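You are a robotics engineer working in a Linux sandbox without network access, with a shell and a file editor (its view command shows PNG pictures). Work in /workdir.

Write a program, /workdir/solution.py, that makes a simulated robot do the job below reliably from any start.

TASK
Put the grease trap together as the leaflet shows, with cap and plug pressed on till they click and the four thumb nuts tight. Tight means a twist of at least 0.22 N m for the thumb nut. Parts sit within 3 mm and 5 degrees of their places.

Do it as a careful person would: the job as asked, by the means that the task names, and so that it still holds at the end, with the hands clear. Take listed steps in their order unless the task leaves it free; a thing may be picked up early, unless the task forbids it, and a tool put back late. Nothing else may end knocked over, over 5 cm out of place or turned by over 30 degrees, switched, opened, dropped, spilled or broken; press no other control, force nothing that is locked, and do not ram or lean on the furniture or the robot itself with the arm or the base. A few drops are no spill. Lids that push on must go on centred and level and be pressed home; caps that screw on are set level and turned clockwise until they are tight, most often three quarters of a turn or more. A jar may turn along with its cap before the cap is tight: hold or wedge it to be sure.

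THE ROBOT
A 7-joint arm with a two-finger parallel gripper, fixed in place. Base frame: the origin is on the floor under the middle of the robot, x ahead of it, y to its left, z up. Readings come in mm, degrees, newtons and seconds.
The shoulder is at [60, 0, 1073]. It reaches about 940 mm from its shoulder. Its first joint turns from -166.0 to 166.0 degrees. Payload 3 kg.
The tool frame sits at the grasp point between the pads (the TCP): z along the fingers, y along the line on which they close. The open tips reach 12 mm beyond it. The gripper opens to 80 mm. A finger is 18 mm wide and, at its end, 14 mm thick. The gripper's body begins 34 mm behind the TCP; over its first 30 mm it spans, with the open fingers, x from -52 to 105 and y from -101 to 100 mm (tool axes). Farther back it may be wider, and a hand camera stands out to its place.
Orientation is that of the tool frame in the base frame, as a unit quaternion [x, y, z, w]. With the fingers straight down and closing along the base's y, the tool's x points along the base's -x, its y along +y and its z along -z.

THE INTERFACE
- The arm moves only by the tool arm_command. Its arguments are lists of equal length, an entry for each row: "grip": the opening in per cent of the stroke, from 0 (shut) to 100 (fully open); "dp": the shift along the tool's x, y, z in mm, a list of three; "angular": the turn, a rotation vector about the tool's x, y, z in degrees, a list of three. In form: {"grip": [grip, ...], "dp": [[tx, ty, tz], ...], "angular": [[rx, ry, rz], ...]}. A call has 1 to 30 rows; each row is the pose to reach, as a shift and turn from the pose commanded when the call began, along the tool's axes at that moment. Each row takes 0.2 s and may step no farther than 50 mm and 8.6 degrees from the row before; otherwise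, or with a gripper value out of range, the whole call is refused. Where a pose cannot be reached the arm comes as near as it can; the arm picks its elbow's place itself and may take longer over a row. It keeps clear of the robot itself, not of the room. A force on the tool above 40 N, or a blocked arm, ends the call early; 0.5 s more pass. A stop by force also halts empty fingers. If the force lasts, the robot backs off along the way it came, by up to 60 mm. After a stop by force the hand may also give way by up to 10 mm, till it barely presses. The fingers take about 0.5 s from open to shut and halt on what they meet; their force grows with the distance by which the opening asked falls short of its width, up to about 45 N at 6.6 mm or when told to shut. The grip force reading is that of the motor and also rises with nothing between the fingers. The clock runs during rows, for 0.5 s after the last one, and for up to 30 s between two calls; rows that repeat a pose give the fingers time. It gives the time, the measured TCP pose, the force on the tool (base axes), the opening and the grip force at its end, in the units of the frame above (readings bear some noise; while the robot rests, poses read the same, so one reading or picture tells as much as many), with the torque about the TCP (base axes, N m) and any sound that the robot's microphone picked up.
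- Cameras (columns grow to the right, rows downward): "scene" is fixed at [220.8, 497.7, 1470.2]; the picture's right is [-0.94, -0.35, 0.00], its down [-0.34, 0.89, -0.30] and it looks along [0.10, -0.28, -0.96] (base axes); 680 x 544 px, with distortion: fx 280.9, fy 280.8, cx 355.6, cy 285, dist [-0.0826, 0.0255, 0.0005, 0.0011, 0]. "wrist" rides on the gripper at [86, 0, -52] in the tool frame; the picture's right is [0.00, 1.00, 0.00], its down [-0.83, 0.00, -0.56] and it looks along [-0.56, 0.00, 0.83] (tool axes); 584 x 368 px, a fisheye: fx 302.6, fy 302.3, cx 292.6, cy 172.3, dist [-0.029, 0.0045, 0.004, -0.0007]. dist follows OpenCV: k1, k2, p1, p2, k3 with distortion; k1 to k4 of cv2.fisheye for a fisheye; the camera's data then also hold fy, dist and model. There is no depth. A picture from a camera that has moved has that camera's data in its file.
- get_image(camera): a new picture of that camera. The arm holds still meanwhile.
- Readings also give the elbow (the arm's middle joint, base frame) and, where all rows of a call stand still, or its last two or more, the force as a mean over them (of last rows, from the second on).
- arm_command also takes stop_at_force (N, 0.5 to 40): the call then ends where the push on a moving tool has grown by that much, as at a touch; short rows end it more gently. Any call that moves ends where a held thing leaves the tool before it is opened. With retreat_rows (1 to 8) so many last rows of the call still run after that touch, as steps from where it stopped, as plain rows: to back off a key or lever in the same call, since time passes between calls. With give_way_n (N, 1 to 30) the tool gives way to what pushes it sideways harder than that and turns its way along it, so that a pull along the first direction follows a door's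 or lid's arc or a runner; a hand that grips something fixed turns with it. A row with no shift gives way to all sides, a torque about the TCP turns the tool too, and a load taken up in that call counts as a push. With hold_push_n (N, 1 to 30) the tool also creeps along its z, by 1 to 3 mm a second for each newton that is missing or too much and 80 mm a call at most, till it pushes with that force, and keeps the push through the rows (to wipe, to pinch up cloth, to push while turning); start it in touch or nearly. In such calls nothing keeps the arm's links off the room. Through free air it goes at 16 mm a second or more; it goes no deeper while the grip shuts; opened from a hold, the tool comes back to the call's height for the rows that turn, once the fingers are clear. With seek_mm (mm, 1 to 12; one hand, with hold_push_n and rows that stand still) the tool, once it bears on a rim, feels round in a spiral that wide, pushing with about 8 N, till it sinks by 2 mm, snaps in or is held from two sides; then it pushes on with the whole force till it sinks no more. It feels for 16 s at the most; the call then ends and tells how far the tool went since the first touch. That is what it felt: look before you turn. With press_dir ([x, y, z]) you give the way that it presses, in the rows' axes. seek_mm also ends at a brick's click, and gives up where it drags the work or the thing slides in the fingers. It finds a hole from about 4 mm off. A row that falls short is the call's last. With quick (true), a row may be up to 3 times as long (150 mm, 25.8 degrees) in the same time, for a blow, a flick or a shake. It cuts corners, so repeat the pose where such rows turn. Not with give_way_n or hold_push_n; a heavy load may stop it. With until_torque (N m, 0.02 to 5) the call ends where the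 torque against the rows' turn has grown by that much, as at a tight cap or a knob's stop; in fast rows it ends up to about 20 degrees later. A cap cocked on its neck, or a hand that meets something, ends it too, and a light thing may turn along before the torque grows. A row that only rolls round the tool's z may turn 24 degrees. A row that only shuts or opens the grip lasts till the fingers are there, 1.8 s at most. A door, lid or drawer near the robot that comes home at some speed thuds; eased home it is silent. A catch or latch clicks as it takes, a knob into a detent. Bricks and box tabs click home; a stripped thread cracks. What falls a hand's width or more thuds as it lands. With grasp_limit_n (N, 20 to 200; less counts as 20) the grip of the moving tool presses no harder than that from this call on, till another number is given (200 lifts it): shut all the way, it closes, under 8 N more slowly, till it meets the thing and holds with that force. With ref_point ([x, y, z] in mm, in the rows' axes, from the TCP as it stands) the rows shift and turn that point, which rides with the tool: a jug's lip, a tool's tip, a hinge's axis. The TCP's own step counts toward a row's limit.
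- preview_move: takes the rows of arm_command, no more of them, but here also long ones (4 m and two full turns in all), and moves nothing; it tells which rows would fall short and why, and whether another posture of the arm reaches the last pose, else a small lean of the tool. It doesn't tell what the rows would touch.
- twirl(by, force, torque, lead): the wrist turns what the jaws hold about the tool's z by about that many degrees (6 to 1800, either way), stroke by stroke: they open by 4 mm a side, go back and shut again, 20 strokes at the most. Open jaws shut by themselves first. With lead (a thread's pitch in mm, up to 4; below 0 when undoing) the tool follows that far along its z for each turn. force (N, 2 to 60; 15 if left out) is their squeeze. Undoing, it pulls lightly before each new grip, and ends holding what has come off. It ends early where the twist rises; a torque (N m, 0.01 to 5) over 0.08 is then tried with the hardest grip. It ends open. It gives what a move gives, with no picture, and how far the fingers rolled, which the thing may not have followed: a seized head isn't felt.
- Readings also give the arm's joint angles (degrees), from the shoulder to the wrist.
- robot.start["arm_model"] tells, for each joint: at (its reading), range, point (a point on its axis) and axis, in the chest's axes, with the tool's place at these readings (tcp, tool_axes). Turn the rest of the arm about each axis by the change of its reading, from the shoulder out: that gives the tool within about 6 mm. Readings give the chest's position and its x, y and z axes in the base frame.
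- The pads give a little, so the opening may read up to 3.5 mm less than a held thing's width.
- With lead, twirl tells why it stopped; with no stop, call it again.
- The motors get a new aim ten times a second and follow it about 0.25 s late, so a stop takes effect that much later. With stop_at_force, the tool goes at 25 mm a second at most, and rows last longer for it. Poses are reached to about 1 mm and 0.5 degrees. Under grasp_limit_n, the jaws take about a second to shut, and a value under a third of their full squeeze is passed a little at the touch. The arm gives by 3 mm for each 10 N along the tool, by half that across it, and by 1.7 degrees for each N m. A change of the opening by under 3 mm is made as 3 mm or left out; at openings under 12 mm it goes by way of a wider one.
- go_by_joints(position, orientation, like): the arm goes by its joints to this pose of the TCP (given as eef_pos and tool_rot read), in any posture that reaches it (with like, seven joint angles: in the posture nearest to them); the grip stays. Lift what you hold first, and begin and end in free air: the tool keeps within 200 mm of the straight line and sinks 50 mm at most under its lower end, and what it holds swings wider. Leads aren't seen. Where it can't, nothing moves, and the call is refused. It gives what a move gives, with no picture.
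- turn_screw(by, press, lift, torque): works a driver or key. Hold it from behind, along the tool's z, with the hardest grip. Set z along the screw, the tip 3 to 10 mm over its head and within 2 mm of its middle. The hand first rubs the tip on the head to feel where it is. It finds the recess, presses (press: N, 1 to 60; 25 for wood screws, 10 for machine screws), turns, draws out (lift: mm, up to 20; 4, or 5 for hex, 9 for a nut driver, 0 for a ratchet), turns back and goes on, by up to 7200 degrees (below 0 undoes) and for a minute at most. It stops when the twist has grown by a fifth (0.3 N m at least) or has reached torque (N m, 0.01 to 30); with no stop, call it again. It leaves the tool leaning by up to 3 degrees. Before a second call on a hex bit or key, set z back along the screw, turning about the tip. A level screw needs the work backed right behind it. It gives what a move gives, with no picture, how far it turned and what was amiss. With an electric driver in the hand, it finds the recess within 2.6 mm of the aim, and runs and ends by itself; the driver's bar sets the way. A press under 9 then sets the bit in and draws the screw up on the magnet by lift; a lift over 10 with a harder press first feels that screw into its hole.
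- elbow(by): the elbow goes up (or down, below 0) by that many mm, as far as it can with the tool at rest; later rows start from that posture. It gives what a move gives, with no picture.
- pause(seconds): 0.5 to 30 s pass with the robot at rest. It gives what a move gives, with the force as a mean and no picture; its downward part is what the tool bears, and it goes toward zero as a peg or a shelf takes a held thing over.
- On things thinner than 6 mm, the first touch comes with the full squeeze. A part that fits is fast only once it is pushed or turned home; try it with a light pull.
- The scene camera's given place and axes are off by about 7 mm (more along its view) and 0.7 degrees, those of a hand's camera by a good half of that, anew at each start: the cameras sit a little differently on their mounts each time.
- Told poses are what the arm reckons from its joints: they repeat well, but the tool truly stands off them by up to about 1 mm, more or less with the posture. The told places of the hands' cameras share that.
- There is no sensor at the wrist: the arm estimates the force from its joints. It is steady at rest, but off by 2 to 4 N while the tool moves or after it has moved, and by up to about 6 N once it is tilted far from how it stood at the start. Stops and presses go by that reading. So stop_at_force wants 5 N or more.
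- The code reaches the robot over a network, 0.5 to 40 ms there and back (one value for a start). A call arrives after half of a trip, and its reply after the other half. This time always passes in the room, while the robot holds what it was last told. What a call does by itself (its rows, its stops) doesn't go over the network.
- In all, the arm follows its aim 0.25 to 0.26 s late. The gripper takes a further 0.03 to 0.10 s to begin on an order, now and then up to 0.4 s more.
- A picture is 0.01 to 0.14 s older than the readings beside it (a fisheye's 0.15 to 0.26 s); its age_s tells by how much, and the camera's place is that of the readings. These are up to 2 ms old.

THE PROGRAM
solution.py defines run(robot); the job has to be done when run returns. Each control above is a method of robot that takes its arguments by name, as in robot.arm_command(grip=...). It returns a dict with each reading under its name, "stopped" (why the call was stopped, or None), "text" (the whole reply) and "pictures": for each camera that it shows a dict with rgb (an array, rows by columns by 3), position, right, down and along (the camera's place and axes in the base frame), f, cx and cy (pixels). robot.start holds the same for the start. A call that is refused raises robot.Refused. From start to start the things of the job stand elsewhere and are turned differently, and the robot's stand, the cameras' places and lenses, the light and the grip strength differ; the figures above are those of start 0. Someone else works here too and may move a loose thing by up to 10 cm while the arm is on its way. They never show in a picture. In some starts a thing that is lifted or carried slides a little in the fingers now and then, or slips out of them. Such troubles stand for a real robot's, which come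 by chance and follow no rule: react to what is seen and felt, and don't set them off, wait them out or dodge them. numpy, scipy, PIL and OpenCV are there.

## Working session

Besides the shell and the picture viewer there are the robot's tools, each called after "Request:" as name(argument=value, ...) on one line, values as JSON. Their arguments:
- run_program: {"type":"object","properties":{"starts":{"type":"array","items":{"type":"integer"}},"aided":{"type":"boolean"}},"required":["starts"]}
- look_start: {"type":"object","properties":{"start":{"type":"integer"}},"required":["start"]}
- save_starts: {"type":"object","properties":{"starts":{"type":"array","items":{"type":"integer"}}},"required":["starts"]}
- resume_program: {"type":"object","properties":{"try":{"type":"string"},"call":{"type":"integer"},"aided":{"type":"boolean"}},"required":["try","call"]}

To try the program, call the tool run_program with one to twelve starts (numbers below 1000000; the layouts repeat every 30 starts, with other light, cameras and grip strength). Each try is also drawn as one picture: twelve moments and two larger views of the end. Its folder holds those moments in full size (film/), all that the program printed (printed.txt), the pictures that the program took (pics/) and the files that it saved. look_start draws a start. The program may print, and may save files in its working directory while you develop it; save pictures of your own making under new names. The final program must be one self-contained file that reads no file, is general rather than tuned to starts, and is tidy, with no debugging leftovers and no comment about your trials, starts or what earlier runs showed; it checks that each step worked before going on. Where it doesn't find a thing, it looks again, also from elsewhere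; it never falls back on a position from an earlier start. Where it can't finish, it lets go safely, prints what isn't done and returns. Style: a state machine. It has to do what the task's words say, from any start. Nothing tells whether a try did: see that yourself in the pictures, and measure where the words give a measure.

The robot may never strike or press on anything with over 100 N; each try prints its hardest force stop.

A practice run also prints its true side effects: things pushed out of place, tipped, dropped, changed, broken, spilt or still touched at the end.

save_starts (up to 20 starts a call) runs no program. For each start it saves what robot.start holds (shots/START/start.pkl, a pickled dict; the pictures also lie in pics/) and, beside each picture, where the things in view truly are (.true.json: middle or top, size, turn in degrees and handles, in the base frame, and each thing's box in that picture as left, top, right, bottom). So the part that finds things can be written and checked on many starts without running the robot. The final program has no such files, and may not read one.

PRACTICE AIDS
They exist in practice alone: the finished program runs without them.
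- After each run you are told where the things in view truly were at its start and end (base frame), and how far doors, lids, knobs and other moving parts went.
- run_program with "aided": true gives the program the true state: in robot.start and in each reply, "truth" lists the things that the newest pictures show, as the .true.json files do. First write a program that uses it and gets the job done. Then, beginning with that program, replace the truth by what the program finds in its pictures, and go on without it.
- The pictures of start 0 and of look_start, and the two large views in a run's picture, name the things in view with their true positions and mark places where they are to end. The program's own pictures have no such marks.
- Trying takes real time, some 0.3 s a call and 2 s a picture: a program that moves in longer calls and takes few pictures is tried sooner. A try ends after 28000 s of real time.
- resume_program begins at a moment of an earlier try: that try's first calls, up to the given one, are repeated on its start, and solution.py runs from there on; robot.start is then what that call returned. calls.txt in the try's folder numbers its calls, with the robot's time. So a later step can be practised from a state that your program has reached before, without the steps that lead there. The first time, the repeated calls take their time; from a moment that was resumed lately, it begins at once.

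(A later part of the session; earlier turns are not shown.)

Request:
run_program(starts=[162,163,166,167,169,174,176,179,181,182,186,189], aided=true)

```text
start 162: the program ran to its end; ended at 2665 s after 1200 calls; force stops 1, the hardest at 45 N; side effects: none; picture: runs/051_start162/film.png
truly, at the start (base frame, mm): grease trap middle [517.0, 453.0, 828.0], turned -50.0 degrees; screen plate middle [874.0, 334.0, 817.0], turned -40.0 degrees; weir plate middle [825.0, 276.0, 817.0], turned -40.0 degrees; scum plate middle [849.0, 305.0, 817.0], turned -40.0 degrees; strainer basket middle [754.0, 221.0, 779.0], turned 39.0 degrees; dip pipe middle [682.0, 41.0, 799.0], turned -114.0 degrees; trap lid middle [257.0, 669.0, 756.0], turned -138.0 degrees; nylon washer middle [367.0, 285.0, 744.0], turned 173.0 degrees; nylon washer middle [590.0, 170.0, 744.0], turned 123.0 degrees; nylon washer middle [458.0, 234.0, 744.0], turned 42.0 degrees; nylon washer middle [748.0, 97.0, 744.0], turned 5.0 degrees; pipe cap middle [603.0, 72.0, 753.0], turned -59.0 degrees; sampling plug middle [652.0, 145.0, 752.0], turned 167.0 degrees; thumb nut middle [253.0, 443.0, 753.0], turned 148.0 degrees; thumb nut middle [303.0, 402.0, 753.0], turned 131.0 degrees; thumb nut middle [343.0, 353.0, 753.0], turned 128.0 degrees
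truly, at the end (base frame, mm): grease trap middle [514.0, 452.0, 828.0], turned -50.0 degrees; trap lid middle [514.0, 451.0, 908.0], turned -50.0 degrees; nylon washer middle [387.0, 450.0, 901.0], turned -167.0 degrees; nylon washer middle [538.0, 576.0, 901.0], turned 160.0 degrees; nylon washer middle [641.0, 453.0, 901.0], turned 50.0 degrees; nylon washer middle [491.0, 328.0, 901.0], turned 49.0 degrees; pipe cap middle [603.0, 72.0, 753.0], turned -59.0 degrees; sampling plug middle [457.0, 519.0, 903.0], turned -149.0 degrees; thumb nut middle [538.0, 576.0, 919.0], turned -8.0 degrees; thumb nut middle [491.0, 327.0, 919.0], turned 35.0 degrees; thumb nut middle [641.0, 454.0, 919.0], turned -49.0 degrees; thumb nut middle [388.0, 450.0, 919.0], turned -64.0 degrees; grease trap leaflet middle [537.0, 817.0, 873.0], turned -43.0 degrees
SUMMARY 4417 r 2664.8 s draw_out:scum lost:scum retake:dip back_off:dip retake:dip back_off:dip retake:dip back_off:dip retake:dip back_off:dip retake:dip STUCK:Stuck('4 attempts to fit it have failed') draw_out:lid set_down:lid draw_out:lid set_down:lid lost:plug search:plug lost:thumb unscrew:thumb draw_out:thumb unscrew:thumb draw_out:thumb set_down:thumb set_down:thumb tighten:thumb tighten:thumb left 0

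start 163: the program ran to its end; ended at 1822 s after 868 calls; force stops 0; side effects: none; picture: runs/051_start163/film.png
truly, at the start (base frame, mm): grease trap middle [559.0, 325.0, 828.0], turned -89.0 degrees; screen plate middle [611.0, 17.0, 817.0], turned -88.0 degrees; weir plate middle [535.0, 14.0, 817.0], turned -88.0 degrees; scum plate middle [573.0, 15.0, 817.0], turned -88.0 degrees; strainer basket middle [442.0, 55.0, 779.0], turned -1.0 degrees; dip pipe middle [426.0, -92.0, 799.0], turned -94.0 degrees; trap lid middle [460.0, 713.0, 756.0], turned -14.0 degrees; nylon washer middle [345.0, 189.0, 744.0], turned 127.0 degrees; nylon washer middle [392.0, 273.0, 744.0], turned 71.0 degrees; nylon washer middle [329.0, 271.0, 744.0], turned 70.0 degrees; nylon washer middle [308.0, 441.0, 744.0], turned -15.0 degrees; pipe cap middle [358.0, -3.0, 753.0], turned 161.0 degrees; sampling plug middle [782.0, 113.0, 752.0], turned -132.0 degrees; thumb nut middle [357.0, 515.0, 753.0], turned 77.0 degrees; thumb nut middle [406.0, 342.0, 753.0], turned 100.0 degrees; thumb nut middle [368.0, 418.0, 753.0], turned 7.0 degrees
truly, at the end (base frame, mm): grease trap middle [560.0, 325.0, 828.0], turned -89.0 degrees; trap lid middle [561.0, 326.0, 908.0], turned -89.0 degrees; nylon washer middle [462.0, 403.0, 901.0], turned 170.0 degrees; nylon washer middle [464.0, 243.0, 901.0], turned 117.0 degrees; nylon washer middle [657.0, 407.0, 901.0], turned 64.0 degrees; nylon washer middle [660.0, 247.0, 901.0], turned -79.0 degrees; sampling plug middle [560.0, 414.0, 903.0], turned -101.0 degrees; thumb nut middle [657.0, 407.0, 919.0], turned -174.0 degrees; thumb nut middle [461.0, 404.0, 919.0], turned -75.0 degrees; thumb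 nut middle [464.0, 244.0, 919.0], turned -179.0 degrees; thumb nut middle [660.0, 247.0, 919.0], turned 124.0 degrees
SUMMARY 2489 r 1822.3 s set_down:thumb step_back:thumb retake:washer set_down:washer left 0

start 166: the program ran to its end; ended at 1948 s after 907 calls; force stops 0; side effects: none; picture: runs/051_start166/film.png
truly, at the start (base frame, mm): grease trap middle [530.0, 460.0, 828.0], turned -45.0 degrees; screen plate middle [819.0, 332.0, 817.0], turned -59.0 degrees; weir plate middle [754.0, 293.0, 817.0], turned -59.0 degrees; scum plate middle [787.0, 313.0, 817.0], turned -59.0 degrees; strainer basket middle [744.0, 123.0, 779.0], turned -151.0 degrees; dip pipe middle [448.0, 222.0, 799.0], turned -147.0 degrees; trap lid middle [206.0, 688.0, 756.0], turned -138.0 degrees; nylon washer middle [430.0, 345.0, 744.0], turned 25.0 degrees; nylon washer middle [607.0, 211.0, 744.0], turned 132.0 degrees; nylon washer middle [501.0, 285.0, 744.0], turned -138.0 degrees; nylon washer middle [558.0, 196.0, 744.0], turned 153.0 degrees; pipe cap middle [649.0, 264.0, 753.0], turned 166.0 degrees; sampling plug middle [572.0, 115.0, 752.0], turned 152.0 degrees; thumb nut middle [245.0, 449.0, 753.0], turned -23.0 degrees; thumb nut middle [321.0, 459.0, 753.0], turned 38.0 degrees; thumb nut middle [339.0, 357.0, 753.0], turned -97.0 degrees
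truly, at the end (base frame, mm): grease trap middle [530.0, 459.0, 828.0], turned -45.0 degrees; trap lid middle [530.0, 458.0, 908.0], turned -45.0 degrees; nylon washer middle [543.0, 584.0, 901.0], turned 19.0 degrees; nylon washer middle [656.0, 471.0, 901.0], turned 124.0 degrees; nylon washer middle [517.0, 333.0, 901.0], turned -129.0 degrees; sampling plug middle [468.0, 521.0, 903.0], turned -154.0 degrees; thumb nut middle [656.0, 471.0, 919.0], turned 92.0 degrees; thumb nut middle [517.0, 333.0, 919.0], turned -86.0 degrees; thumb nut middle [544.0, 585.0, 919.0], turned 24.0 degrees; thumb nut middle [404.0, 447.0, 919.0], turned -8.0 degrees
SUMMARY 2840 r 1947.7 s search:screen lost:plug set_down:plug set_down:thumb lost:thumb set_down:thumb lost:thumb left 0

start 167: the program ran to its end; ended at 1572 s after 743 calls; force stops 1, the hardest at 40 N; side effects: none; picture: runs/051_start167/film.png
truly, at the start (base frame, mm): grease trap middle [437.0, 478.0, 828.0], turned -46.0 degrees; screen plate middle [772.0, 338.0, 817.0], turned -68.0 degrees; weir plate middle [702.0, 309.0, 817.0], turned -68.0 degrees; scum plate middle [737.0, 323.0, 817.0], turned -68.0 degrees; strainer basket middle [645.0, 173.0, 779.0], turned 33.0 degrees; dip pipe middle [408.0, 260.0, 799.0], turned 160.0 degrees; trap lid middle [75.0, 720.0, 756.0], turned 49.0 degrees; nylon washer middle [359.0, 341.0, 744.0], turned -119.0 degrees; nylon washer middle [564.0, 89.0, 744.0], turned 122.0 degrees; nylon washer middle [338.0, 247.0, 744.0], turned -124.0 degrees; nylon washer middle [588.0, 295.0, 744.0], turned 67.0 degrees; pipe cap middle [507.0, 147.0, 753.0], turned 107.0 degrees; sampling plug middle [460.0, 227.0, 752.0], turned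 129.0 degrees; thumb nut middle [173.0, 462.0, 753.0], turned 107.0 degrees; thumb nut middle [223.0, 422.0, 753.0], turned 40.0 degrees; thumb nut middle [295.0, 395.0, 753.0], turned -23.0 degrees
truly, at the end (base frame, mm): grease trap middle [438.0, 477.0, 828.0], turned -46.0 degrees; trap lid middle [439.0, 478.0, 908.0], turned -46.0 degrees; nylon washer middle [312.0, 466.0, 901.0], turned -91.0 degrees; nylon washer middle [425.0, 352.0, 901.0], turned 162.0 degrees; nylon washer middle [564.0, 488.0, 901.0], turned 0.0 degrees; sampling plug middle [378.0, 541.0, 903.0], turned 169.0 degrees; thumb nut middle [424.0, 352.0, 919.0], turned 175.0 degrees; thumb nut middle [564.0, 489.0, 919.0], turned 174.0 degrees; thumb nut middle [312.0, 466.0, 919.0], turned 136.0 degrees; thumb nut middle [452.0, 603.0, 919.0], turned 147.0 degrees
SUMMARY 2510 r 1572.1 s  left 0

start 169: the program ran to its end; ended at 1616 s after 793 calls; force stops 0; side effects: none; picture: runs/051_start169/film.png
truly, at the start (base frame, mm): grease trap middle [256.0, 646.0, 828.0], turned -45.0 degrees; screen plate middle [553.0, 457.0, 817.0], turned -48.0 degrees; weir plate middle [497.0, 406.0, 817.0], turned -48.0 degrees; scum plate middle [525.0, 431.0, 817.0], turned -48.0 degrees; strainer basket middle [415.0, 339.0, 779.0], turned 50.0 degrees; dip pipe middle [383.0, 246.0, 799.0], turned -168.0 degrees; trap lid middle [10.0, 836.0, 756.0], turned 50.0 degrees; nylon washer middle [286.0, 380.0, 744.0], turned 109.0 degrees; nylon washer middle [243.0, 443.0, 744.0], turned 91.0 degrees; nylon washer middle [168.0, 406.0, 744.0], turned 53.0 degrees; nylon washer middle [240.0, 333.0, 744.0], turned -34.0 degrees; pipe cap middle [617.0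, 319.0, 753.0], turned -140.0 degrees; sampling plug middle [613.0, 661.0, 752.0], turned -58.0 degrees; thumb nut middle [62.0, 598.0, 753.0], turned -161.0 degrees; thumb nut middle [-6.0, 581.0, 753.0], turned 41.0 degrees; thumb nut middle [91.0, 520.0, 753.0], turned 13.0 degrees
truly, at the end (base frame, mm): grease trap middle [256.0, 646.0, 828.0], turned -44.0 degrees; trap lid middle [256.0, 646.0, 908.0], turned -44.0 degrees; nylon washer middle [245.0, 521.0, 901.0], turned 126.0 degrees; nylon washer middle [131.0, 631.0, 901.0], turned 146.0 degrees; nylon washer middle [267.0, 772.0, 901.0], turned 53.0 degrees; nylon washer middle [381.0, 660.0, 901.0], turned -21.0 degrees; sampling plug middle [193.0, 708.0, 903.0], turned -48.0 degrees; thumb nut middle [382.0, 660.0, 919.0], turned 4.0 degrees; thumb nut middle [245.0, 520.0, 919.0], turned -162.0 degrees; thumb nut middle [268.0, 772.0, 919.0], turned -106.0 degrees; thumb nut middle [130.0, 632.0, 919.0], turned 98.0 degrees
SUMMARY 2420 r 1616.3 s search:lid set_down:plug left 0

start 174: the program ran to its end; ended at 2053 s after 972 calls; force stops 0; side effects: none; picture: runs/051_start174/film.png
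truly, at the start (base frame, mm): grease trap middle [460.0, 460.0, 828.0], turned -45.0 degrees; screen plate middle [748.0, 285.0, 817.0], turned -47.0 degrees; weir plate middle [693.0, 233.0, 817.0], turned -47.0 degrees; scum plate middle [720.0, 259.0, 817.0], turned -47.0 degrees; strainer basket middle [576.0, 188.0, 779.0], turned 44.0 degrees; dip pipe middle [609.0, 321.0, 799.0], turned -136.0 degrees; trap lid middle [196.0, 630.0, 756.0], turned -127.0 degrees; nylon washer middle [523.0, 81.0, 744.0], turned 58.0 degrees; nylon washer middle [313.0, 255.0, 744.0], turned 80.0 degrees; nylon washer middle [612.0, 44.0, 744.0], turned -4.0 degrees; nylon washer middle [720.0, 119.0, 744.0], turned 86.0 degrees; pipe cap middle [673.0, 486.0, 753.0], turned -32.0 degrees; sampling plug middle [450.0, 238.0, 752.0], turned 148.0 degrees; thumb nut middle [251.0, 431.0, 753.0], turned 127.0 degrees; thumb nut middle [207.0, 366.0, 753.0], turned -21.0 degrees; thumb nut middle [323.0, 340.0, 753.0], turned -161.0 degrees
truly, at the end (base frame, mm): grease trap middle [457.0, 459.0, 828.0], turned -44.0 degrees; trap lid middle [456.0, 459.0, 908.0], turned -44.0 degrees; nylon washer middle [467.0, 585.0, 901.0], turned 110.0 degrees; nylon washer middle [447.0, 333.0, 901.0], turned 91.0 degrees; nylon washer middle [582.0, 474.0, 901.0], turned 38.0 degrees; nylon washer middle [332.0, 444.0, 901.0], turned 147.0 degrees; pipe cap middle [757.0, 520.0, 753.0], turned -28.0 degrees; sampling plug middle [393.0, 519.0, 903.0], turned 180.0 degrees; thumb nut middle [332.0, 443.0, 919.0], turned -64.0 degrees; thumb nut middle [467.0, 585.0, 919.0], turned 108.0 degrees; thumb nut middle [447.0, 333.0, 919.0], turned -25.0 degrees; thumb nut middle [583.0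, 474.0, 919.0], turned -58.0 degrees
SUMMARY 2924 r 2052.8 s back_off:cap search:cap search:cap search:cap search:cap STUCK:Stuck('3 attempts to search for it have failed') left 0

start 176: the program ran to its end; ended at 1761 s after 820 calls; force stops 0; side effects: none; picture: runs/051_start176/film.png
truly, at the start (base frame, mm): grease trap middle [372.0, 541.0, 828.0], turned -47.0 degrees; screen plate middle [631.0, 403.0, 817.0], turned -35.0 degrees; weir plate middle [587.0, 341.0, 817.0], turned -35.0 degrees; scum plate middle [609.0, 372.0, 817.0], turned -35.0 degrees; strainer basket middle [516.0, 265.0, 779.0], turned 44.0 degrees; dip pipe middle [549.0, 116.0, 799.0], turned -99.0 degrees; trap lid middle [60.0, 689.0, 756.0], turned 47.0 degrees; nylon washer middle [683.0, 194.0, 744.0], turned -150.0 degrees; nylon washer middle [317.0, 382.0, 744.0], turned 173.0 degrees; nylon washer middle [171.0, 404.0, 744.0], turned 28.0 degrees; nylon washer middle [635.0, 593.0, 744.0], turned -107.0 degrees; pipe cap middle [476.0, 153.0, 753.0], turned -117.0 degrees; sampling plug middle [411.0, 230.0, 752.0], turned 142.0 degrees; thumb nut middle [108.0, 484.0, 753.0], turned -7.0 degrees; thumb nut middle [232.0, 423.0, 753.0], turned 109.0 degrees; thumb nut middle [195.0, 503.0, 753.0], turned -53.0 degrees
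truly, at the end (base frame, mm): grease trap middle [372.0, 540.0, 828.0], turned -47.0 degrees; trap lid middle [372.0, 539.0, 908.0], turned -47.0 degrees; nylon washer middle [357.0, 414.0, 901.0], turned -113.0 degrees; nylon washer middle [499.0, 549.0, 901.0], turned -163.0 degrees; nylon washer middle [389.0, 666.0, 901.0], turned 33.0 degrees; nylon washer middle [247.0, 531.0, 901.0], turned -145.0 degrees; sampling plug middle [312.0, 603.0, 903.0], turned 176.0 degrees; thumb nut middle [356.0, 415.0, 919.0], turned 116.0 degrees; thumb nut middle [388.0, 666.0, 919.0], turned -87.0 degrees; thumb nut middle [246.0, 531.0, 919.0], turned 41.0 degrees; thumb nut middle [498.0, 549.0, 919.0], turned 54.0 degrees
SUMMARY 2557 r 1760.8 s tow:dip lost:thumb retake:thumb set_down:thumb left 0

start 179: the program ran to its end; ended at 1562 s after 754 calls; force stops 0; side effects: none; picture: runs/051_start179/film.png
truly, at the start (base frame, mm): grease trap middle [707.0, 103.0, 828.0], turned -90.0 degrees; screen plate middle [809.0, -163.0, 817.0], turned -91.0 degrees; weir plate middle [733.0, -162.0, 817.0], turned -91.0 degrees; scum plate middle [771.0, -163.0, 817.0], turned -91.0 degrees; strainer basket middle [607.0, -204.0, 779.0], turned -17.0 degrees; dip pipe middle [662.0, -348.0, 799.0], turned 14.0 degrees; trap lid middle [634.0, 490.0, 756.0], turned -11.0 degrees; nylon washer middle [614.0, 318.0, 744.0], turned 17.0 degrees; nylon washer middle [487.0, -8.0, 744.0], turned -96.0 degrees; nylon washer middle [529.0, 44.0, 744.0], turned 153.0 degrees; nylon washer middle [487.0, 106.0, 744.0], turned 178.0 degrees; pipe cap middle [490.0, -251.0, 753.0], turned -84.0 degrees; sampling plug middle [505.0, -175.0, 752.0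], turned 87.0 degrees; thumb nut middle [491.0, 311.0, 753.0], turned -28.0 degrees; thumb nut middle [530.0, 211.0, 753.0], turned -152.0 degrees; thumb nut middle [552.0, 117.0, 753.0], turned -69.0 degrees
truly, at the end (base frame, mm): grease trap middle [707.0, 104.0, 828.0], turned -90.0 degrees; trap lid middle [708.0, 105.0, 908.0], turned -90.0 degrees; nylon washer middle [609.0, 184.0, 901.0], turned 97.0 degrees; nylon washer middle [805.0, 24.0, 901.0], turned -65.0 degrees; nylon washer middle [608.0, 24.0, 901.0], turned 170.0 degrees; nylon washer middle [806.0, 184.0, 901.0], turned -171.0 degrees; sampling plug middle [708.0, 193.0, 903.0], turned 136.0 degrees; thumb nut middle [806.0, 183.0, 919.0], turned 102.0 degrees; thumb nut middle [609.0, 24.0, 919.0], turned 1.0 degrees; thumb nut middle [610.0, 184.0, 919.0], turned 107.0 degrees; thumb nut middle [805.0, 23.0, 919.0], turned 77.0 degrees
SUMMARY 2278 r 1561.7 s back_off:basket left 0

start 181: the program ran to its end; ended at 1850 s after 867 calls; force stops 0; side effects: none; picture: runs/051_start181/film.png
truly, at the start (base frame, mm): grease trap middle [354.0, 636.0, 828.0], turned -45.0 degrees; screen plate middle [718.0, 501.0, 817.0], turned -73.0 degrees; weir plate middle [645.0, 479.0, 817.0], turned -73.0 degrees; scum plate middle [681.0, 490.0, 817.0], turned -73.0 degrees; strainer basket middle [501.0, 409.0, 779.0], turned 32.0 degrees; dip pipe middle [566.0, 279.0, 799.0], turned 105.0 degrees; trap lid middle [80.0, 815.0, 756.0], turned -133.0 degrees; nylon washer middle [269.0, 430.0, 744.0], turned -48.0 degrees; nylon washer middle [260.0, 499.0, 744.0], turned 144.0 degrees; nylon washer middle [472.0, 195.0, 744.0], turned 153.0 degrees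; pipe cap middle [422.0, 332.0, 753.0], turned 152.0 degrees; sampling plug middle [331.0, 340.0, 752.0], turned 136.0 degrees; thumb nut middle [91.0, 597.0, 753.0], turned -105.0 degrees; thumb nut middle [194.0, 575.0, 753.0], turned 105.0 degrees; thumb nut middle [157.0, 522.0, 753.0], turned 157.0 degrees; thumb nut middle [320.0, 456.0, 753.0], turned -140.0 degrees
truly, at the end (base frame, mm): grease trap middle [356.0, 637.0, 828.0], turned -43.0 degrees; trap lid middle [355.0, 637.0, 908.0], turned -43.0 degrees; nylon washer middle [348.0, 512.0, 901.0], turned -34.0 degrees; nylon washer middle [481.0, 655.0, 901.0], turned -175.0 degrees; nylon washer middle [231.0, 621.0, 901.0], turned -70.0 degrees; sampling plug middle [291.0, 697.0, 903.0], turned 100.0 degrees; thumb nut middle [364.0, 764.0, 919.0], turned -98.0 degrees; thumb nut middle [481.0, 655.0, 919.0], turned -170.0 degrees; thumb nut middle [347.0, 511.0, 919.0], turned -69.0 degrees; thumb nut middle [230.0, 620.0, 919.0], turned 42.0 degrees
SUMMARY 2921 r 1849.7 s search:screen lost:basket tow:dip tow:dip tow:dip set_down:plug back_off:plug left 0

start 182: the program ran to its end; ended at 1642 s after 838 calls; force stops 0; side effects: none; picture: runs/051_start182/film.png
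truly, at the start (base frame, mm): grease trap middle [424.0, 636.0, 828.0], turned -45.0 degrees; screen plate middle [721.0, 481.0, 817.0], turned -68.0 degrees; weir plate middle [651.0, 452.0, 817.0], turned -68.0 degrees; scum plate middle [686.0, 467.0, 817.0], turned -68.0 degrees; strainer basket middle [570.0, 350.0, 779.0], turned 53.0 degrees; dip pipe middle [383.0, 376.0, 799.0], turned -51.0 degrees; trap lid middle [184.0, 848.0, 756.0], turned -137.0 degrees; nylon washer middle [237.0, 528.0, 744.0], turned 179.0 degrees; nylon washer middle [298.0, 555.0, 744.0], turned 51.0 degrees; nylon washer middle [156.0, 630.0, 744.0], turned -117.0 degrees; nylon washer middle [389.0, 462.0, 744.0], turned 145.0 degrees; pipe cap middle [450.0, 311.0, 753.0], turned 109.0 degrees; sampling plug middle [643.0, 217.0, 752.0], turned 142.0 degrees; thumb nut middle [217.0, 593.0, 753.0], turned -46.0 degrees; thumb nut middle [64.0, 664.0, 753.0], turned 107.0 degrees; thumb nut middle [307.0, 466.0, 753.0], turned -31.0 degrees
truly, at the end (base frame, mm): grease trap middle [424.0, 637.0, 828.0], turned -46.0 degrees; trap lid middle [424.0, 636.0, 908.0], turned -46.0 degrees; nylon washer middle [410.0, 512.0, 901.0], turned 179.0 degrees; nylon washer middle [299.0, 626.0, 901.0], turned 90.0 degrees; nylon washer middle [550.0, 647.0, 901.0], turned 163.0 degrees; sampling plug middle [363.0, 700.0, 903.0], turned -167.0 degrees; thumb nut middle [439.0, 762.0, 919.0], turned -46.0 degrees; thumb nut middle [410.0, 511.0, 919.0], turned -140.0 degrees; thumb nut middle [550.0, 647.0, 919.0], turned 1.0 degrees; thumb nut middle [298.0, 626.0, 919.0], turned 98.0 degrees
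SUMMARY 2682 r 1641.8 s back_off:washer left 0

start 186: the program ran to its end; ended at 1483 s after 564 calls; force stops 1, the hardest at 46 N; side effects: none; picture: runs/051_start186/film.png
truly, at the start (base frame, mm): grease trap middle [460.0, 460.0, 828.0], turned -45.0 degrees; screen plate middle [776.0, 273.0, 817.0], turned -49.0 degrees; weir plate middle [718.0, 223.0, 817.0], turned -49.0 degrees; scum plate middle [747.0, 248.0, 817.0], turned -49.0 degrees; strainer basket middle [593.0, 203.0, 779.0], turned 41.0 degrees; dip pipe middle [560.0, 98.0, 799.0], turned -68.0 degrees; trap lid middle [150.0, 703.0, 756.0], turned -116.0 degrees; nylon washer middle [280.0, 320.0, 744.0], turned 134.0 degrees; nylon washer middle [298.0, 365.0, 744.0], turned 28.0 degrees; nylon washer middle [386.0, 330.0, 744.0], turned 153.0 degrees; nylon washer middle [697.0, 407.0, 744.0], turned 38.0 degrees; pipe cap middle [650.0, 60.0, 753.0], turned -43.0 degrees; sampling plug middle [399.0, 170.0, 752.0], turned -50.0 degrees; thumb nut middle [276.0, 417.0, 753.0], turned 124.0 degrees; thumb nut middle [317.0, 280.0, 753.0], turned 23.0 degrees; thumb nut middle [451.0, 248.0, 753.0], turned 142.0 degrees
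truly, at the end (base frame, mm): grease trap middle [459.0, 459.0, 828.0], turned -45.0 degrees; screen plate middle [426.0, 491.0, 818.0], turned 45.0 degrees; weir plate middle [463.0, 454.0, 818.0], turned 45.0 degrees; scum plate middle [533.0, 431.0, 828.0], turned 106.0 degrees; strainer basket middle [393.0, 525.0, 845.0], turned 135.0 degrees; dip pipe middle [530.0, 391.0, 810.0], turned 16.0 degrees; trap lid middle [146.0, 701.0, 756.0], turned -114.0 degrees; nylon washer middle [280.0, 320.0, 744.0], turned 134.0 degrees; nylon washer middle [298.0, 365.0, 744.0], turned 28.0 degrees; nylon washer middle [386.0, 330.0, 744.0], turned 153.0 degrees; nylon washer middle [697.0, 407.0, 744.0], turned 38.0 degrees; pipe cap middle [650.0, 60.0, 753.0], turned -43.0 degrees; sampling plug middle [399.0, 170.0, 752.0], turned -50.0 degrees; thumb nut middle [276.0, 417.0, 753.0], turned 124.0 degrees; thumb nut middle [317.0, 280.0, 753.0], turned 23.0 degrees; thumb nut middle [451.0, 248.0, 753.0], turned 142.0 degrees
SUMMARY 1569 r 1483.2 s search:screen lost:scum retake:scum search:scum STUCK:Stuck('30 attempts to find it have failed') retake:dip back_off:dip retake:dip back_off:dip retake:dip back_off:dip retake:dip back_off:dip retake:dip STUCK:Stuck('4 attempts to fit it have failed') draw_out:lid set_down:lid draw_out:lid set_down:lid draw_out:lid set_down:lid draw_out:lid set_down:lid lost:lid lost:lid draw_out:lid set_down:lid draw_out:lid set_down:lid draw_out:lid STUCK:Stuck('6 attempts to seat it have failed') left 10

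start 189: the program ran to its end; ended at 1626 s after 785 calls; force stops 0; side effects: none; picture: runs/051_start189/film.png
truly, at the start (base frame, mm): grease trap middle [462.0, 303.0, 828.0], turned -47.0 degrees; screen plate middle [837.0, 129.0, 817.0], turned -52.0 degrees; weir plate middle [777.0, 82.0, 817.0], turned -52.0 degrees; scum plate middle [807.0, 105.0, 817.0], turned -52.0 degrees; strainer basket middle [659.0, 36.0, 779.0], turned 69.0 degrees; dip pipe middle [484.0, 2.0, 799.0], turned 18.0 degrees; trap lid middle [175.0, 520.0, 756.0], turned 18.0 degrees; nylon washer middle [528.0, 77.0, 744.0], turned -59.0 degrees; nylon washer middle [402.0, 29.0, 744.0], turned 163.0 degrees; nylon washer middle [760.0, 320.0, 744.0], turned -89.0 degrees; nylon washer middle [554.0, -79.0, 744.0], turned 20.0 degrees; pipe cap middle [609.0, -113.0, 753.0], turned 102.0 degrees; sampling plug middle [708.0, -98.0, 752.0], turned 131.0 degrees; thumb nut middle [269.0, 260.0, 753.0], turned -157.0 degrees; thumb nut middle [312.0, 209.0, 753.0], turned 147.0 degrees; thumb nut middle [394.0, 125.0, 753.0], turned 9.0 degrees
truly, at the end (base frame, mm): grease trap middle [462.0, 303.0, 828.0], turned -47.0 degrees; trap lid middle [463.0, 302.0, 908.0], turned -47.0 degrees; nylon washer middle [444.0, 178.0, 901.0], turned -128.0 degrees; nylon washer middle [588.0, 311.0, 901.0], turned -164.0 degrees; nylon washer middle [336.0, 295.0, 901.0], turned -56.0 degrees; nylon washer middle [480.0, 427.0, 901.0], turned 88.0 degrees; sampling plug middle [403.0, 367.0, 903.0], turned -153.0 degrees; thumb nut middle [480.0, 428.0, 919.0], turned 46.0 degrees; thumb nut middle [444.0, 177.0, 919.0], turned -78.0 degrees; thumb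 nut middle [588.0, 310.0, 919.0], turned 168.0 degrees; thumb nut middle [336.0, 295.0, 919.0], turned -143.0 degrees
SUMMARY 2487 r 1625.9 s back_off:cap left 0
```

```bash
cd /workdir; grep -n "scum" runs/051_start162/log.txt | head -40; awk '/find scum plate/{f=1} f{print; n++} n>95{exit}' runs/051_start162/log.txt | cut -c1-230
```

```text
19:      noted lid(256,669)1.30 thum(253,443)0.91 thum(344,354)0.81 thum(303,402)0.70 scre(735,365)0.22 scum(-242,717)0.28 bask(-264,704)0.17 cap(606,73)0.18 plug(654,147)0.24 wash(368,286)0.44 wash(458,235)0.42 wash(591,172)0.40
20:      noted lid(255,669)1.50 thum(252,441)1.34 thum(343,352)1.43 thum(301,400)1.26 scre(732,351)0.34 cap(605,72)0.59 plug(653,146)0.56 wash(367,285)0.92 wash(458,234)0.86 wash(590,170)0.85 thum(421,305)0.64 scum(883,1)0.18 scum(833,51)0.16 scum(163,524)0.16 bask(754,222)0.29 wash(748,98)0.38 wash(738,381)0.17 thum(150,384)0.15
21:      noted thum(252,441)1.50 thum(343,352)1.50 thum(301,400)1.50 cap(603,72)1.03 plug(653,146)0.69 wash(366,285)1.38 wash(457,234)1.26 wash(589,170)1.30 thum(420,304)1.06 scum(858,-1)0.47 bask(751,220)0.77 dip(683,42)0.27 wash(747,97)0.78 bask(385,549)0.19
22:      noted cap(602,73)1.46 plug(651,146)1.04 wash(456,234)1.50 wash(588,170)1.50 thum(420,304)0.48 bask(749,220)1.21 dip(683,43)0.64 wash(745,98)1.06 weir(824,279)0.75 scum(847,313)0.34 scum(873,-166)0.19 wash(784,293)0.18 thum(861,-59)0.15
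24:      noted thum(301,400)0.70 plug(651,146)1.21 wash(458,234)1.05 thum(421,305)0.75 bask(755,221)1.50 wash(748,98)1.43 scre(832,349)0.26 weir(764,316)0.18 scum(722,394)0.27
25:      noted bask(507,615)0.03 scre(741,374)0.48 plug(651,146)0.55 wash(748,98)1.50 wash(838,67)0.19 thum(811,49)0.23 weir(828,276)1.50 scum(852,307)0.95
29:      noted scre(741,374)0.19 wash(738,381)0.04 wash(839,67)0.26 thum(828,175)0.24 weir(764,316)0.04 scum(722,394)0.08 scum(944,92)0.21
30:      noted scre(741,374)0.04 plug(652,145)0.78 wash(458,234)0.47 thum(421,305)0.96 scum(850,307)1.50 scre(874,335)0.57
35:      noted scre(874,335)1.16 scum(1052,8)0.21
58:      noted scum(833,51)0.03 scum(1046,-9)0.40 scum(967,70)0.31
77:[184s c77 241r] go_on scum plate 
78:[184s c77 241r] find scum plate 
81:      noted scum(1055,3)0.60 scum(985,71)0.47
84:[191s c81 252r] approach scum plate at [850.  309.4 748. ] tilt 0 pitch -12 roll -6 off 15 slant 0 swerve 0 aside False spin 117 room 12
88:[203s c84 259r] take scum plate 
89:[216s c88 271r] bring scum plate held [-12.6   0.  131.5] open 4.0 F [-0.4 -2.4  0.2]
91:      truth held [-4.3 -0.2 68.4] 4 scum plate
94:[222s c91 278r] insert scum plate 
96:[244s c98 308r] draw_out scum plate over 92.0 F [-2.6 -4.6  1.8] xy [5.5 1.8]
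98:      truth held [-26.7  -1.6  48.2] 53 scum plate
100:[249s c101 314r] bring scum plate held [-13.6  -2.2 131.5] open 4.0 F [-2.  -1.7 -0.4]
102:      truth held [-26.5  -1.8  47.2] 42 scum plate
114:[252s c104 318r] insert scum plate 
116:[280s c111 353r] lost scum plate at [557.9 409.2 964.1] local [ 60.3   3.3 224.1]
120:      truth scum plate [573.0, 425.0, 844.0] tilt 72 local [ 58.1  25.1 104. ]
122:[283s c115 361r] check scum plate sounds 
126:      truth scum plate [573.0, 425.0, 844.0] tilt 72 local [ 58.1  25.1 104. ]
1265:SUMMARY 4417 r 2664.8 s draw_out:scum lost:scum retake:dip back_off:dip retake:dip back_off:dip retake:dip back_off:dip retake:dip back_off:dip retake:dip STUCK:Stuck('4 attempts to fit it have failed') draw_out:lid set_down:lid draw_out:lid set_down:lid lost:plug search:plug lost:thumb unscrew:thumb draw_out:thumb unscrew:thumb draw_out:thumb set_down:thumb set_down:thumb tighten:thumb tighten:thumb left 0
[184s c77 241r] find scum plate 
    look v022_find [ 779.1  282.6 1040. ] spin 0 err [-0.2  0.5  0. ] q3 0.5
    look v023_find [ 800.2  222.3 1040.5] spin 95 err [0.1 0.3 0.5] q3 12.5
      noted scum(1055,3)0.60 scum(985,71)0.47
      noted plug(652,144)1.50 wash(590,169)0.85 thum(421,305)1.50
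      fit_part confirm [850.  309.4 748. ] tilt 0 [ 0.4 -0.   0.   0.   0.   0. ] sup 1.00 shown 1.00
[191s c81 252r] approach scum plate at [850.  309.4 748. ] tilt 0 pitch -12 roll -6 off 15 slant 0 swerve 0 aside False spin 117 room 12
    look v024_approach [837.3 319.4 929.7] spin 117 err [-0.1  0.8  0.7] q3 11.3
      fit_part approach [850.1 309.2 748. ] tilt 0 [ 0.2 -0.1  0.   0.   0.   0.1] sup 0.95 shown 0.94
      view sup 0.84
[203s c84 259r] take scum plate 
[216s c88 271r] bring scum plate held [-12.6   0.  131.5] open 4.0 F [-0.4 -2.4  0.2]
    look v025_bring [ 565.5  418.7 1065.8] spin 1 err [ 0.  -0.1 -0.4] q3 6.8
      truth held [-4.3 -0.2 68.4] 4 scum plate
      fit measure_held [-1.   2.2 -0.2  1.  -0.1  0.4] sup 0.90 shown 0.36
      fit track_trap [ 0.1 -0.5  0.   0.   0.   0.1] sup 0.88 shown 0.89
[222s c91 278r] insert scum plate 
      >> 239.5 [560.3 417.9 972.4] [-0.6 -2.1  1.8] open 4.0 ['the tool went since the first touch: [-4.2, 0.5, -45.3]', 'stopped in row 5: it sank and bears again, or is held from two sides; the commanded pose is now the measured
[244s c98 308r] draw_out scum plate over 92.0 F [-2.6 -4.6  1.8] xy [5.5 1.8]
    look v026_draw_out [ 467.   404.  1076.9] spin -0 err [ 0.3  0.5 -0.3] q3 10.8
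      truth held [-26.7  -1.6  48.2] 53 scum plate
      fit track_trap [-0. -0.  0.  0.  0. -0.] sup 0.84 shown 0.88
[249s c101 314r] bring scum plate held [-13.6  -2.2 131.5] open 4.0 F [-2.  -1.7 -0.4]
    look v027_bring [ 564.7  418.2 1066.3] spin 0 err [ 0.9  0.6 -0.2] q3 8.5
      truth held [-26.5  -1.8  47.2] 42 scum plate
      fit measure_held [ 0.  -0.9 -0.1  0.7 -0.   0.1] sup 0.28 shown 0.36
      fit measure_held [ 0.  -0.7 -0.1  1.  -0.   0.3] sup 0.38 shown 0.33
      fit measure_held [-0.  -0.2 -0.5  0.3  0.4 -3.2] sup 0.61 shown 0.38
      fit measure_held [-0.  -0.6 -0.1  0.9 -0.   0. ] sup 0.36 shown 0.19
      fit measure_held [ 0.   0.5  0.   1.   0.  -0.4] sup 0.17 shown 0.38
      fit measure_held [ 0.1 -1.3 -0.   0.3 -0.1  0.4] sup 0.23 shown 0.37
      fit measure_held [-0.  -0.2 -0.   0.3  0.2 -3.7] sup 0.56 shown 0.38
      fit measure_held [-0.  -0.3 -0.4  0.4  0.1 -0.5] sup 0.48 shown 0.42
      fit measure_held [-0.  -1.7  0.   0.1  0.2 -0.5] sup 0.46 shown 0.22
      fit measure_held [-0.  -0.3 -0.1  0.5  0.  -0.4] sup 0.31 shown 0.44
      fit track_trap [0.2 0.3 0.  0.  0.  0.2] sup 0.89 shown 0.89
[252s c104 318r] insert scum plate 
      >> 276.7 [557.6 408.4 964.5] [-2.2 -3.3  1.4] open 4.0 ['the tool went since the first touch: [-6.7, -9.5, -10.2]', 'stopped in row 5: it sank and bears again, or is held from two sides; the commanded pose is now the measure
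[280s c111 353r] lost scum plate at [557.9 409.2 964.1] local [ 60.3   3.3 224.1]
    look v028_lost [ 504.7  364.8 1079.3] spin 0 err [ 0.9  0.  -0.7] q3 9.8
      truth screen plate [487.0, 488.0, 818.0] tilt 0 local [-45.6   0.5  78. ]
      truth weir plate [521.0, 449.0, 818.0] tilt 0 local [ 6.1  1.1 78. ]
      truth scum plate [573.0, 425.0, 844.0] tilt 72 local [ 58.1  25.1 104. ]
      noted wash(590,170)1.32 wash(837,67)0.43
[283s c115 361r] check scum plate sounds 
    look v029_check [ 531.4  390.4 1009.9] spin -0 err [ 0.8  0.6 -0.1] q3 9.9
      truth screen plate [487.0, 488.0, 818.0] tilt 0 local [-45.6   0.5  78. ]
      truth weir plate [521.0, 449.0, 818.0] tilt 0 local [ 6.1  1.1 78. ]
      truth scum plate [573.0, 425.0, 844.0] tilt 72 local [ 58.1  25.1 104. ]
      fit track_trap [ 0.7  0.5  0.   0.   0.  -0.2] sup 0.65 shown 0.89
      fit_part shows_seated [555.5 407.6 748.9] tilt 0 [ 0.1 -1.5  0.9  0.   0.  -0.6] sup 0.47 shown 1.00
[287s c117 364r] go_on basket 
[287s c117 364r] find basket 
    look v030_find [ 688.1  199.3 1039.5] spin -0 err [ 1.   0.2 -0.5] q3 0.3
    look v031_find [ 776.   153.7 1039.9] spin 96 err [ 1.   0.1 -0.1] q3 11.7
      noted dip(683,41)1.12 thum(714,-17)0.19
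      noted wash(590,170)1.44 dip(682,41)1.43 wash(748,97)0.70 thum(636,33)0.19
      fit_part confirm [753.9 220.3 740. ] tilt 0 [-0.2  0.2  0.   0.   0.   0.2] sup 0.71 shown 1.00
[294s c121 371r] approach basket at [753.9 220.3 740. ] tilt 0 pitch -4 roll 0 off 0 slant 0 swerve 0 aside False spin -68 room 12
    look v032_approach [754.1 220.9 866.5] spin -68 err [ 0.2  0.6 -0.5] q3 -10.1
      fit_part approach [753.9 221.  740. ] tilt 0 [ 0.6 -0.5  0.   0.   0.  -0. ] sup 0.78 shown 0.91
      view sup 0.78
[309s c124 380r] take basket 
[320s c128 388r] bring basket held [-5.4  0.  76.3] open 11.8 F [-2.3 -3.  -3.2]
    look v033_bring [ 457.9  523.9 1011.9] spin -13 err [0.8 0.5 0.4] q3 11.0
      truth held [ 0.   0.  38.6] 0 strainer basket
      fit measure_held [-0.3 -0.   0.5 -0.1 -0.1  0. ] sup 0.79 shown 0.47
      fit track_trap [-0.5  0.6  0.   0.   0.   0.1] sup 0.81 shown 0.61
[325s c131 394r] insert basket 
[336s c133 404r] release basket over 0.4 F [-1.6 -2.6  3.7] xy [1.4 0.7]
[338s c136 407r] check basket sounds 
    look v034_check [ 439.3  500.7 1009.6] spin 0 err [ 0.1  0.4 -0.4] q3 11.7
      fit track_trap [-0.3 -0.4  0.   0.   0.  -0. ] sup 0.86 shown 0.99
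      fit_part shows_seated [457.2 524.7 805. ] tilt 0 [ 0.7  0.1 -1.   0.   0.  -0.2] sup 0.88 shown 1.00
[340s c138 409r] go_on dip pipe 
[340s c138 409r] gather dip pipe 
    look v035_gather [ 659.8  466.1 1039.5] spin 0 err [ 0.1 -0.3 -0.5] q3 5.2
      truth nylon washer [367.0, 285.0, 744.0] tilt 0 local [  31.6 -223.2    4. ]
      truth nylon washer [590.0, 170.0, 744.0] tilt 0 local [ 263.6 -127.6    4. ]
      truth nylon washer [458.0, 234.0, 744.0] tilt 0 local [ 129.4 -186.8    4. ]
      truth nylon washer [748.0, 97.0, 744.0] tilt 0 local [421.4 -54.4   4. ]
      noted
    look v036_gather [ 531.   596.9 1039.7] spin -0 err [ 0.3  0.5 -0.3] q3 9.6
      truth nylon washer [367.0, 285.0, 744.0] tilt 0 local [  31.6 -223.2    4. ]
      truth nylon washer [590.0, 170.0, 744.0] tilt 0 local [ 263.6 -127.6    4. ]
      truth nylon washer [458.0, 234.0, 744.0] tilt 0 local [ 129.4 -186.8    4. ]
      truth nylon washer [748.0, 97.0, 744.0] tilt 0 local [421.4 -54.4   4. ]
      noted
    look v037_gather [ 767.6   60.  1040.1] spin -0 err [ 0.5 -0.6  0.1] q3 -5.3
      truth nylon washer [367.0, 285.0, 744.0] tilt 0 local [  31.6 -223.2    4. ]
      truth nylon washer [590.0, 170.0, 744.0] tilt 0 local [ 263.6 -127.6    4. ]
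      truth nylon washer [458.0, 234.0, 744.0] tilt 0 local [ 129.4 -186.8    4. ]
      truth nylon washer [748.0, 97.0, 744.0] tilt 0 local [421.4 -54.4   4. ]
    look v038_gather [ 833.2   -3.1 1039.8] spin 95 err [ 0.5 -0.  -0.2] q3 7.5
      truth nylon washer [367.0, 285.0, 744.0] tilt 0 local [  31.6 -223.2    4. ]
      truth nylon washer [590.0, 170.0, 744.0] tilt 0 local [ 263.6 -127.6    4. ]
```

```bash
cd /workdir && awk '/find scum plate/{f=1} f{print; n++} n>90{exit}' runs/051_start186/log.txt | cut -c1-230
```

```text
[177s c75 235r] find scum plate 
    look v021_find [ 680.2  224.1 1039.9] spin -0 err [-0.  -0.4 -0.1] q3 -11.4
    look v022_find [ 769.9  182.7 1040. ] spin 95 err [0.  0.2 0. ] q3 -0.5
      noted wash(697,407)1.41 scum(971,-22)0.36 scum(888,61)0.31
      noted wash(296,363)1.39 wash(697,407)1.50 thum(462,96)0.17
      fit_part confirm [747.  248.3 748. ] tilt 0 [ 0.2 -0.3  0.   0.   0.   0.1] sup 0.99 shown 1.00
[184s c79 245r] approach scum plate at [747.  248.3 748. ] tilt 0 pitch -4 roll 0 off 0 slant 0 swerve 0 aside False spin -69 room 12
    look v023_approach [747.1 248.6 929.3] spin -69 err [0.1 0.3 0.3] q3 1.2
      fit_part approach [747.1 248.  748. ] tilt 0 [-0.3  0.2  0.   0.   0.  -0.1] sup 0.87 shown 1.00
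      view sup 0.73
[203s c85 255r] take scum plate 
[214s c89 264r] bring scum plate held [ -9.    0.  130.8] open 3.9 F [ 0.5 -0.5 -0.9]
      >> 216.9 [ 544.7  400.2 1076.3] [ 0.   0.1 -1.2] open 0.0 ['stopped in row 13: the held thing left the tool; the commanded pose is now the measured one']
[217s c90 268r] lost scum plate at [ 544.7  400.2 1076.3] local [102.2  17.6 336.3]
    look v024_lost [ 490.5  355.  1079.6] spin 0 err [-0.2 -0.6 -0.4] q3 17.4
      truth screen plate [427.0, 492.0, 818.0] tilt 0 local [-46.    0.2  78. ]
      truth weir plate [463.0, 456.0, 818.0] tilt 0 local [ 4.9 -0.1 78. ]
      truth scum plate [516.0, 429.0, 860.0] tilt 67 local [ 61.5  17.9 120. ]
      noted bask(745,77)0.20 scum(565,538)0.35 wash(768,67)0.18 thum(633,135)0.21 thum(665,161)0.19
[220s c94 272r] check scum plate sounds 
    look v025_check [ 478.6  398.1 1009.8] spin -0 err [-0.4 -0.1 -0.2] q3 19.3
      truth screen plate [427.0, 492.0, 818.0] tilt 0 local [-46.    0.2  78. ]
      truth weir plate [463.0, 456.0, 818.0] tilt 0 local [ 4.9 -0.1 78. ]
      truth scum plate [516.0, 429.0, 860.0] tilt 67 local [ 61.5  17.9 120. ]
      fit track_trap [ 0.4 -0.6  0.   0.   0.  -0.1] sup 0.66 shown 1.00
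      fit_part shows_seated [499.5 417.  744.9] tilt 0 [-1.5 -0.  -3.1  0.   0.  -0. ] sup 0.09 shown 1.00
    look v026_check [ 521.4  396.2 1009.8] spin 93 err [ 0.2 -0.1 -0.2] q3 2.0
      truth screen plate [427.0, 492.0, 818.0] tilt 0 local [-46.5   0.8  78. ]
      truth weir plate [463.0, 456.0, 818.0] tilt 0 local [ 4.4  0.5 78. ]
      truth scum plate [516.0, 429.0, 860.0] tilt 67 local [ 61.1  18.6 120. ]
      fit track_trap [-0.   0.4  0.   0.   0.   0.1] sup 0.85 shown 0.68
      fit_part shows_seated [500.8 418.4 748.1] tilt 0 [-0.   0.   0.1  0.   0.   0. ] sup 0.02 shown 1.00
    look v027_check [ 472.3  426.7 1010.6] spin -62 err [ 0.2 -0.2  0.6] q3 -6.4
      truth screen plate [427.0, 492.0, 818.0] tilt 0 local [-46.4   0.5  78. ]
      truth weir plate [463.0, 456.0, 818.0] tilt 0 local [ 4.5  0.2 78. ]
      truth scum plate [516.0, 429.0, 860.0] tilt 67 local [ 61.2  18.2 120. ]
      fit track_trap [-0.5 -0.   0.   0.   0.  -0.1] sup 0.81 shown 0.67
      fit_part shows_seated [500.1 419.  745.9] tilt 0 [ 0.   0.5 -2.1  0.   0.  -0. ] sup 0.07 shown 1.00
[236s c103 283r] retake scum plate 
    look v028_retake [ 413.5  406.7 1060. ] spin -0 err [0.1 0.2 0. ] q3 -1.2
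      truth screen plate [427.0, 492.0, 818.0] tilt 0 local [-46.    0.5  78. ]
      truth weir plate [463.0, 456.0, 818.0] tilt 0 local [ 4.9  0.2 78. ]
      truth scum plate [516.0, 429.0, 860.0] tilt 67 local [ 61.6  18.3 120. ]
      fit track_trap [ 0. -0.  0.  0.  0. -0.] sup 0.74 shown 1.00
    look v029_retake [ 479.2  397.3 1040.2] spin 0 err [ 0.2 -0.6  0.2] q3 -3.4
      truth screen plate [427.0, 492.0, 818.0] tilt 0 local [-46.3   0.2  78. ]
      truth weir plate [463.0, 456.0, 818.0] tilt 0 local [ 4.6 -0.  78. ]
      truth scum plate [516.0, 429.0, 860.0] tilt 67 local [ 61.2  18.2 120. ]
    look v030_retake [ 521.5  396.7 1040.2] spin 93 err [ 0.1 -0.1  0.2] q3 -2.9
      truth screen plate [427.0, 492.0, 818.0] tilt 0 local [-46.3   0.2  78. ]
      truth weir plate [463.0, 456.0, 818.0] tilt 0 local [ 4.6 -0.  78. ]
      truth scum plate [516.0, 429.0, 860.0] tilt 67 local [ 61.2  18.2 120. ]
      fit_part seat_fits [501.1 416.8 748.8] tilt 2 [-1.  -1.5  0.8  1.1 -2.1 -0. ] sup 0.03 shown 1.00
      fit_part seat_fits [505.2 420.5 759.5] tilt 3 [ 4.5 -1.7  0.5 -1.4 -2.8 -1.7] sup 0.08 shown 1.00
      fit_part seat_fits [499.8 419.4 771.1] tilt 2 [-0.   1.3  1.1  1.   2.  -0.9] sup 0.05 shown 1.00
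      fit_part seat_fits [501.8 420.2 780.8] tilt 1 [ 1.9  0.4 -0.2  1.4 -0.2 -1.7] sup 0.03 shown 1.00
      fit_part seat_fits [500.3 419.1 791.2] tilt 0 [ 0.1  0.7 -0.8  0.4  0.1 -0.9] sup 0.02 shown 1.00
      fit_part seat_fits [502.5 416.8 806.4] tilt 1 [-0.  -2.5  3.4  0.9  0.7 -1.1] sup 0.03 shown 1.00
      fit_part seat_fits [503.9 417.9 816.2] tilt 1 [ 1.8 -2.7  2.2 -0.5 -0.9 -0.2] sup 0.10 shown 1.00
      fit_part seat_fits [500.9 419.1 825.1] tilt 1 [ 0.5  0.3  0.1 -0.1 -1.3 -0.5] sup 0.03 shown 1.00
      fit_part seat_fits [504.5 420.4 836. ] tilt 4 [ 4.  -1.3  0.  -0.3 -4.1 -2.2] sup 0.07 shown 1.00
      fit_part seat_fits [505.3 422.2 851.8] tilt 5 [ 5.8 -0.6  4.8  0.2 -4.8 -0.8] sup 0.13 shown 0.97
      fit_part seat_fits [505.2 419.5 857.1] tilt 1 [ 3.9 -2.4 -0.9 -0.2 -0.6  0.7] sup 0.12 shown 0.93
      fit_part seat_fits [500.8 420.1 870.7] tilt 2 [ 1.2  1.   1.7 -1.6 -0.7  0. ] sup 0.11 shown 0.77
      fit_part seat_fits [500.3 417.5 880.3] tilt 1 [-1.1 -0.4  0.3 -0.6  0.4  1.3] sup 0.13 shown 0.83
      fit_part seat_fits [496.4 418.7 892.6] tilt 3 [-2.9  3.2  1.6  2.9  0.9 -0. ] sup 0.11 shown 0.70
      fit_part seat_fits [499.4 418.4 902.4] tilt 1 [-1.1  0.9  0.4  0.8 -0.1  0.2] sup 0.04 shown 0.64
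      fit_part seat_fits [499.4 417.6 914.1] tilt 1 [-1.6  0.3  1.1  0.1  0.6  0.4] sup 0.07 shown 0.55
      fit_part seat_fits [499.2 417.4 924. ] tilt 2 [-1.9  0.4  0.   0.7  1.4  1.7] sup 0.07 shown 0.47
      noted bask(734,100)0.30 scum(562,503)0.69 wash(770,68)0.32 thum(668,159)0.28
      noted thum(345,268)0.03
[245s c109 295r] find scum plate 
    look v031_find [ 624.4  458.3 1040. ] spin 96 err [-0.4 -0.3  0. ] q3 -4.5
      truth screen plate [427.0, 492.0, 818.0] tilt 0 local [-46.3   0.2  78. ]
      truth weir plate [463.0, 456.0, 818.0] tilt 0 local [ 4.6 -0.  78. ]
      truth scum plate [516.0, 429.0, 860.0] tilt 67 local [ 61.2  18.2 120. ]
    look v032_find [ 508.   527.1 1040. ] spin -65 err [-0.2  0.1  0. ] q3 0.4
      truth screen plate [427.0, 492.0, 818.0] tilt 0 local [-46.3   0.2  78. ]
      truth weir plate [463.0, 456.0, 818.0] tilt 0 local [ 4.6 -0.  78. ]
      truth scum plate [516.0, 429.0, 860.0] tilt 67 local [ 61.2  18.2 120. ]
      noted
      noted scum(562,503)0.30 scum(734,12)0.23 thum(371,73)0.25
      fit_part confirm [562.  500.1 724.6] tilt 12 [-1.7  2.6  0.   0.   0.   0.9] sup 0.01 shown 1.00
[260s c116 313r] find scum plate 
    look v033_find [ 832.1  -18.9 1040. ] spin -0 err [-0.4 -0.3  0. ] q3 -5.9
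      truth screen plate [427.0, 492.0, 818.0] tilt 0 local [-46.3   0.2  78. ]
      truth weir plate [463.0, 456.0, 818.0] tilt 0 local [ 4.6 -0.  78. ]
      truth scum plate [516.0, 429.0, 860.0] tilt 67 local [ 61.2  18.2 120. ]
    look v034_find [ 828.7  -77.2 1039.6] spin 95 err [-0.1  0.5 -0.4] q3 6.3
      truth screen plate [427.0, 492.0, 818.0] tilt 0 local [-46.3   0.2  78. ]
      truth weir plate [463.0, 456.0, 818.0] tilt 0 local [ 4.6 -0.  78. ]
```

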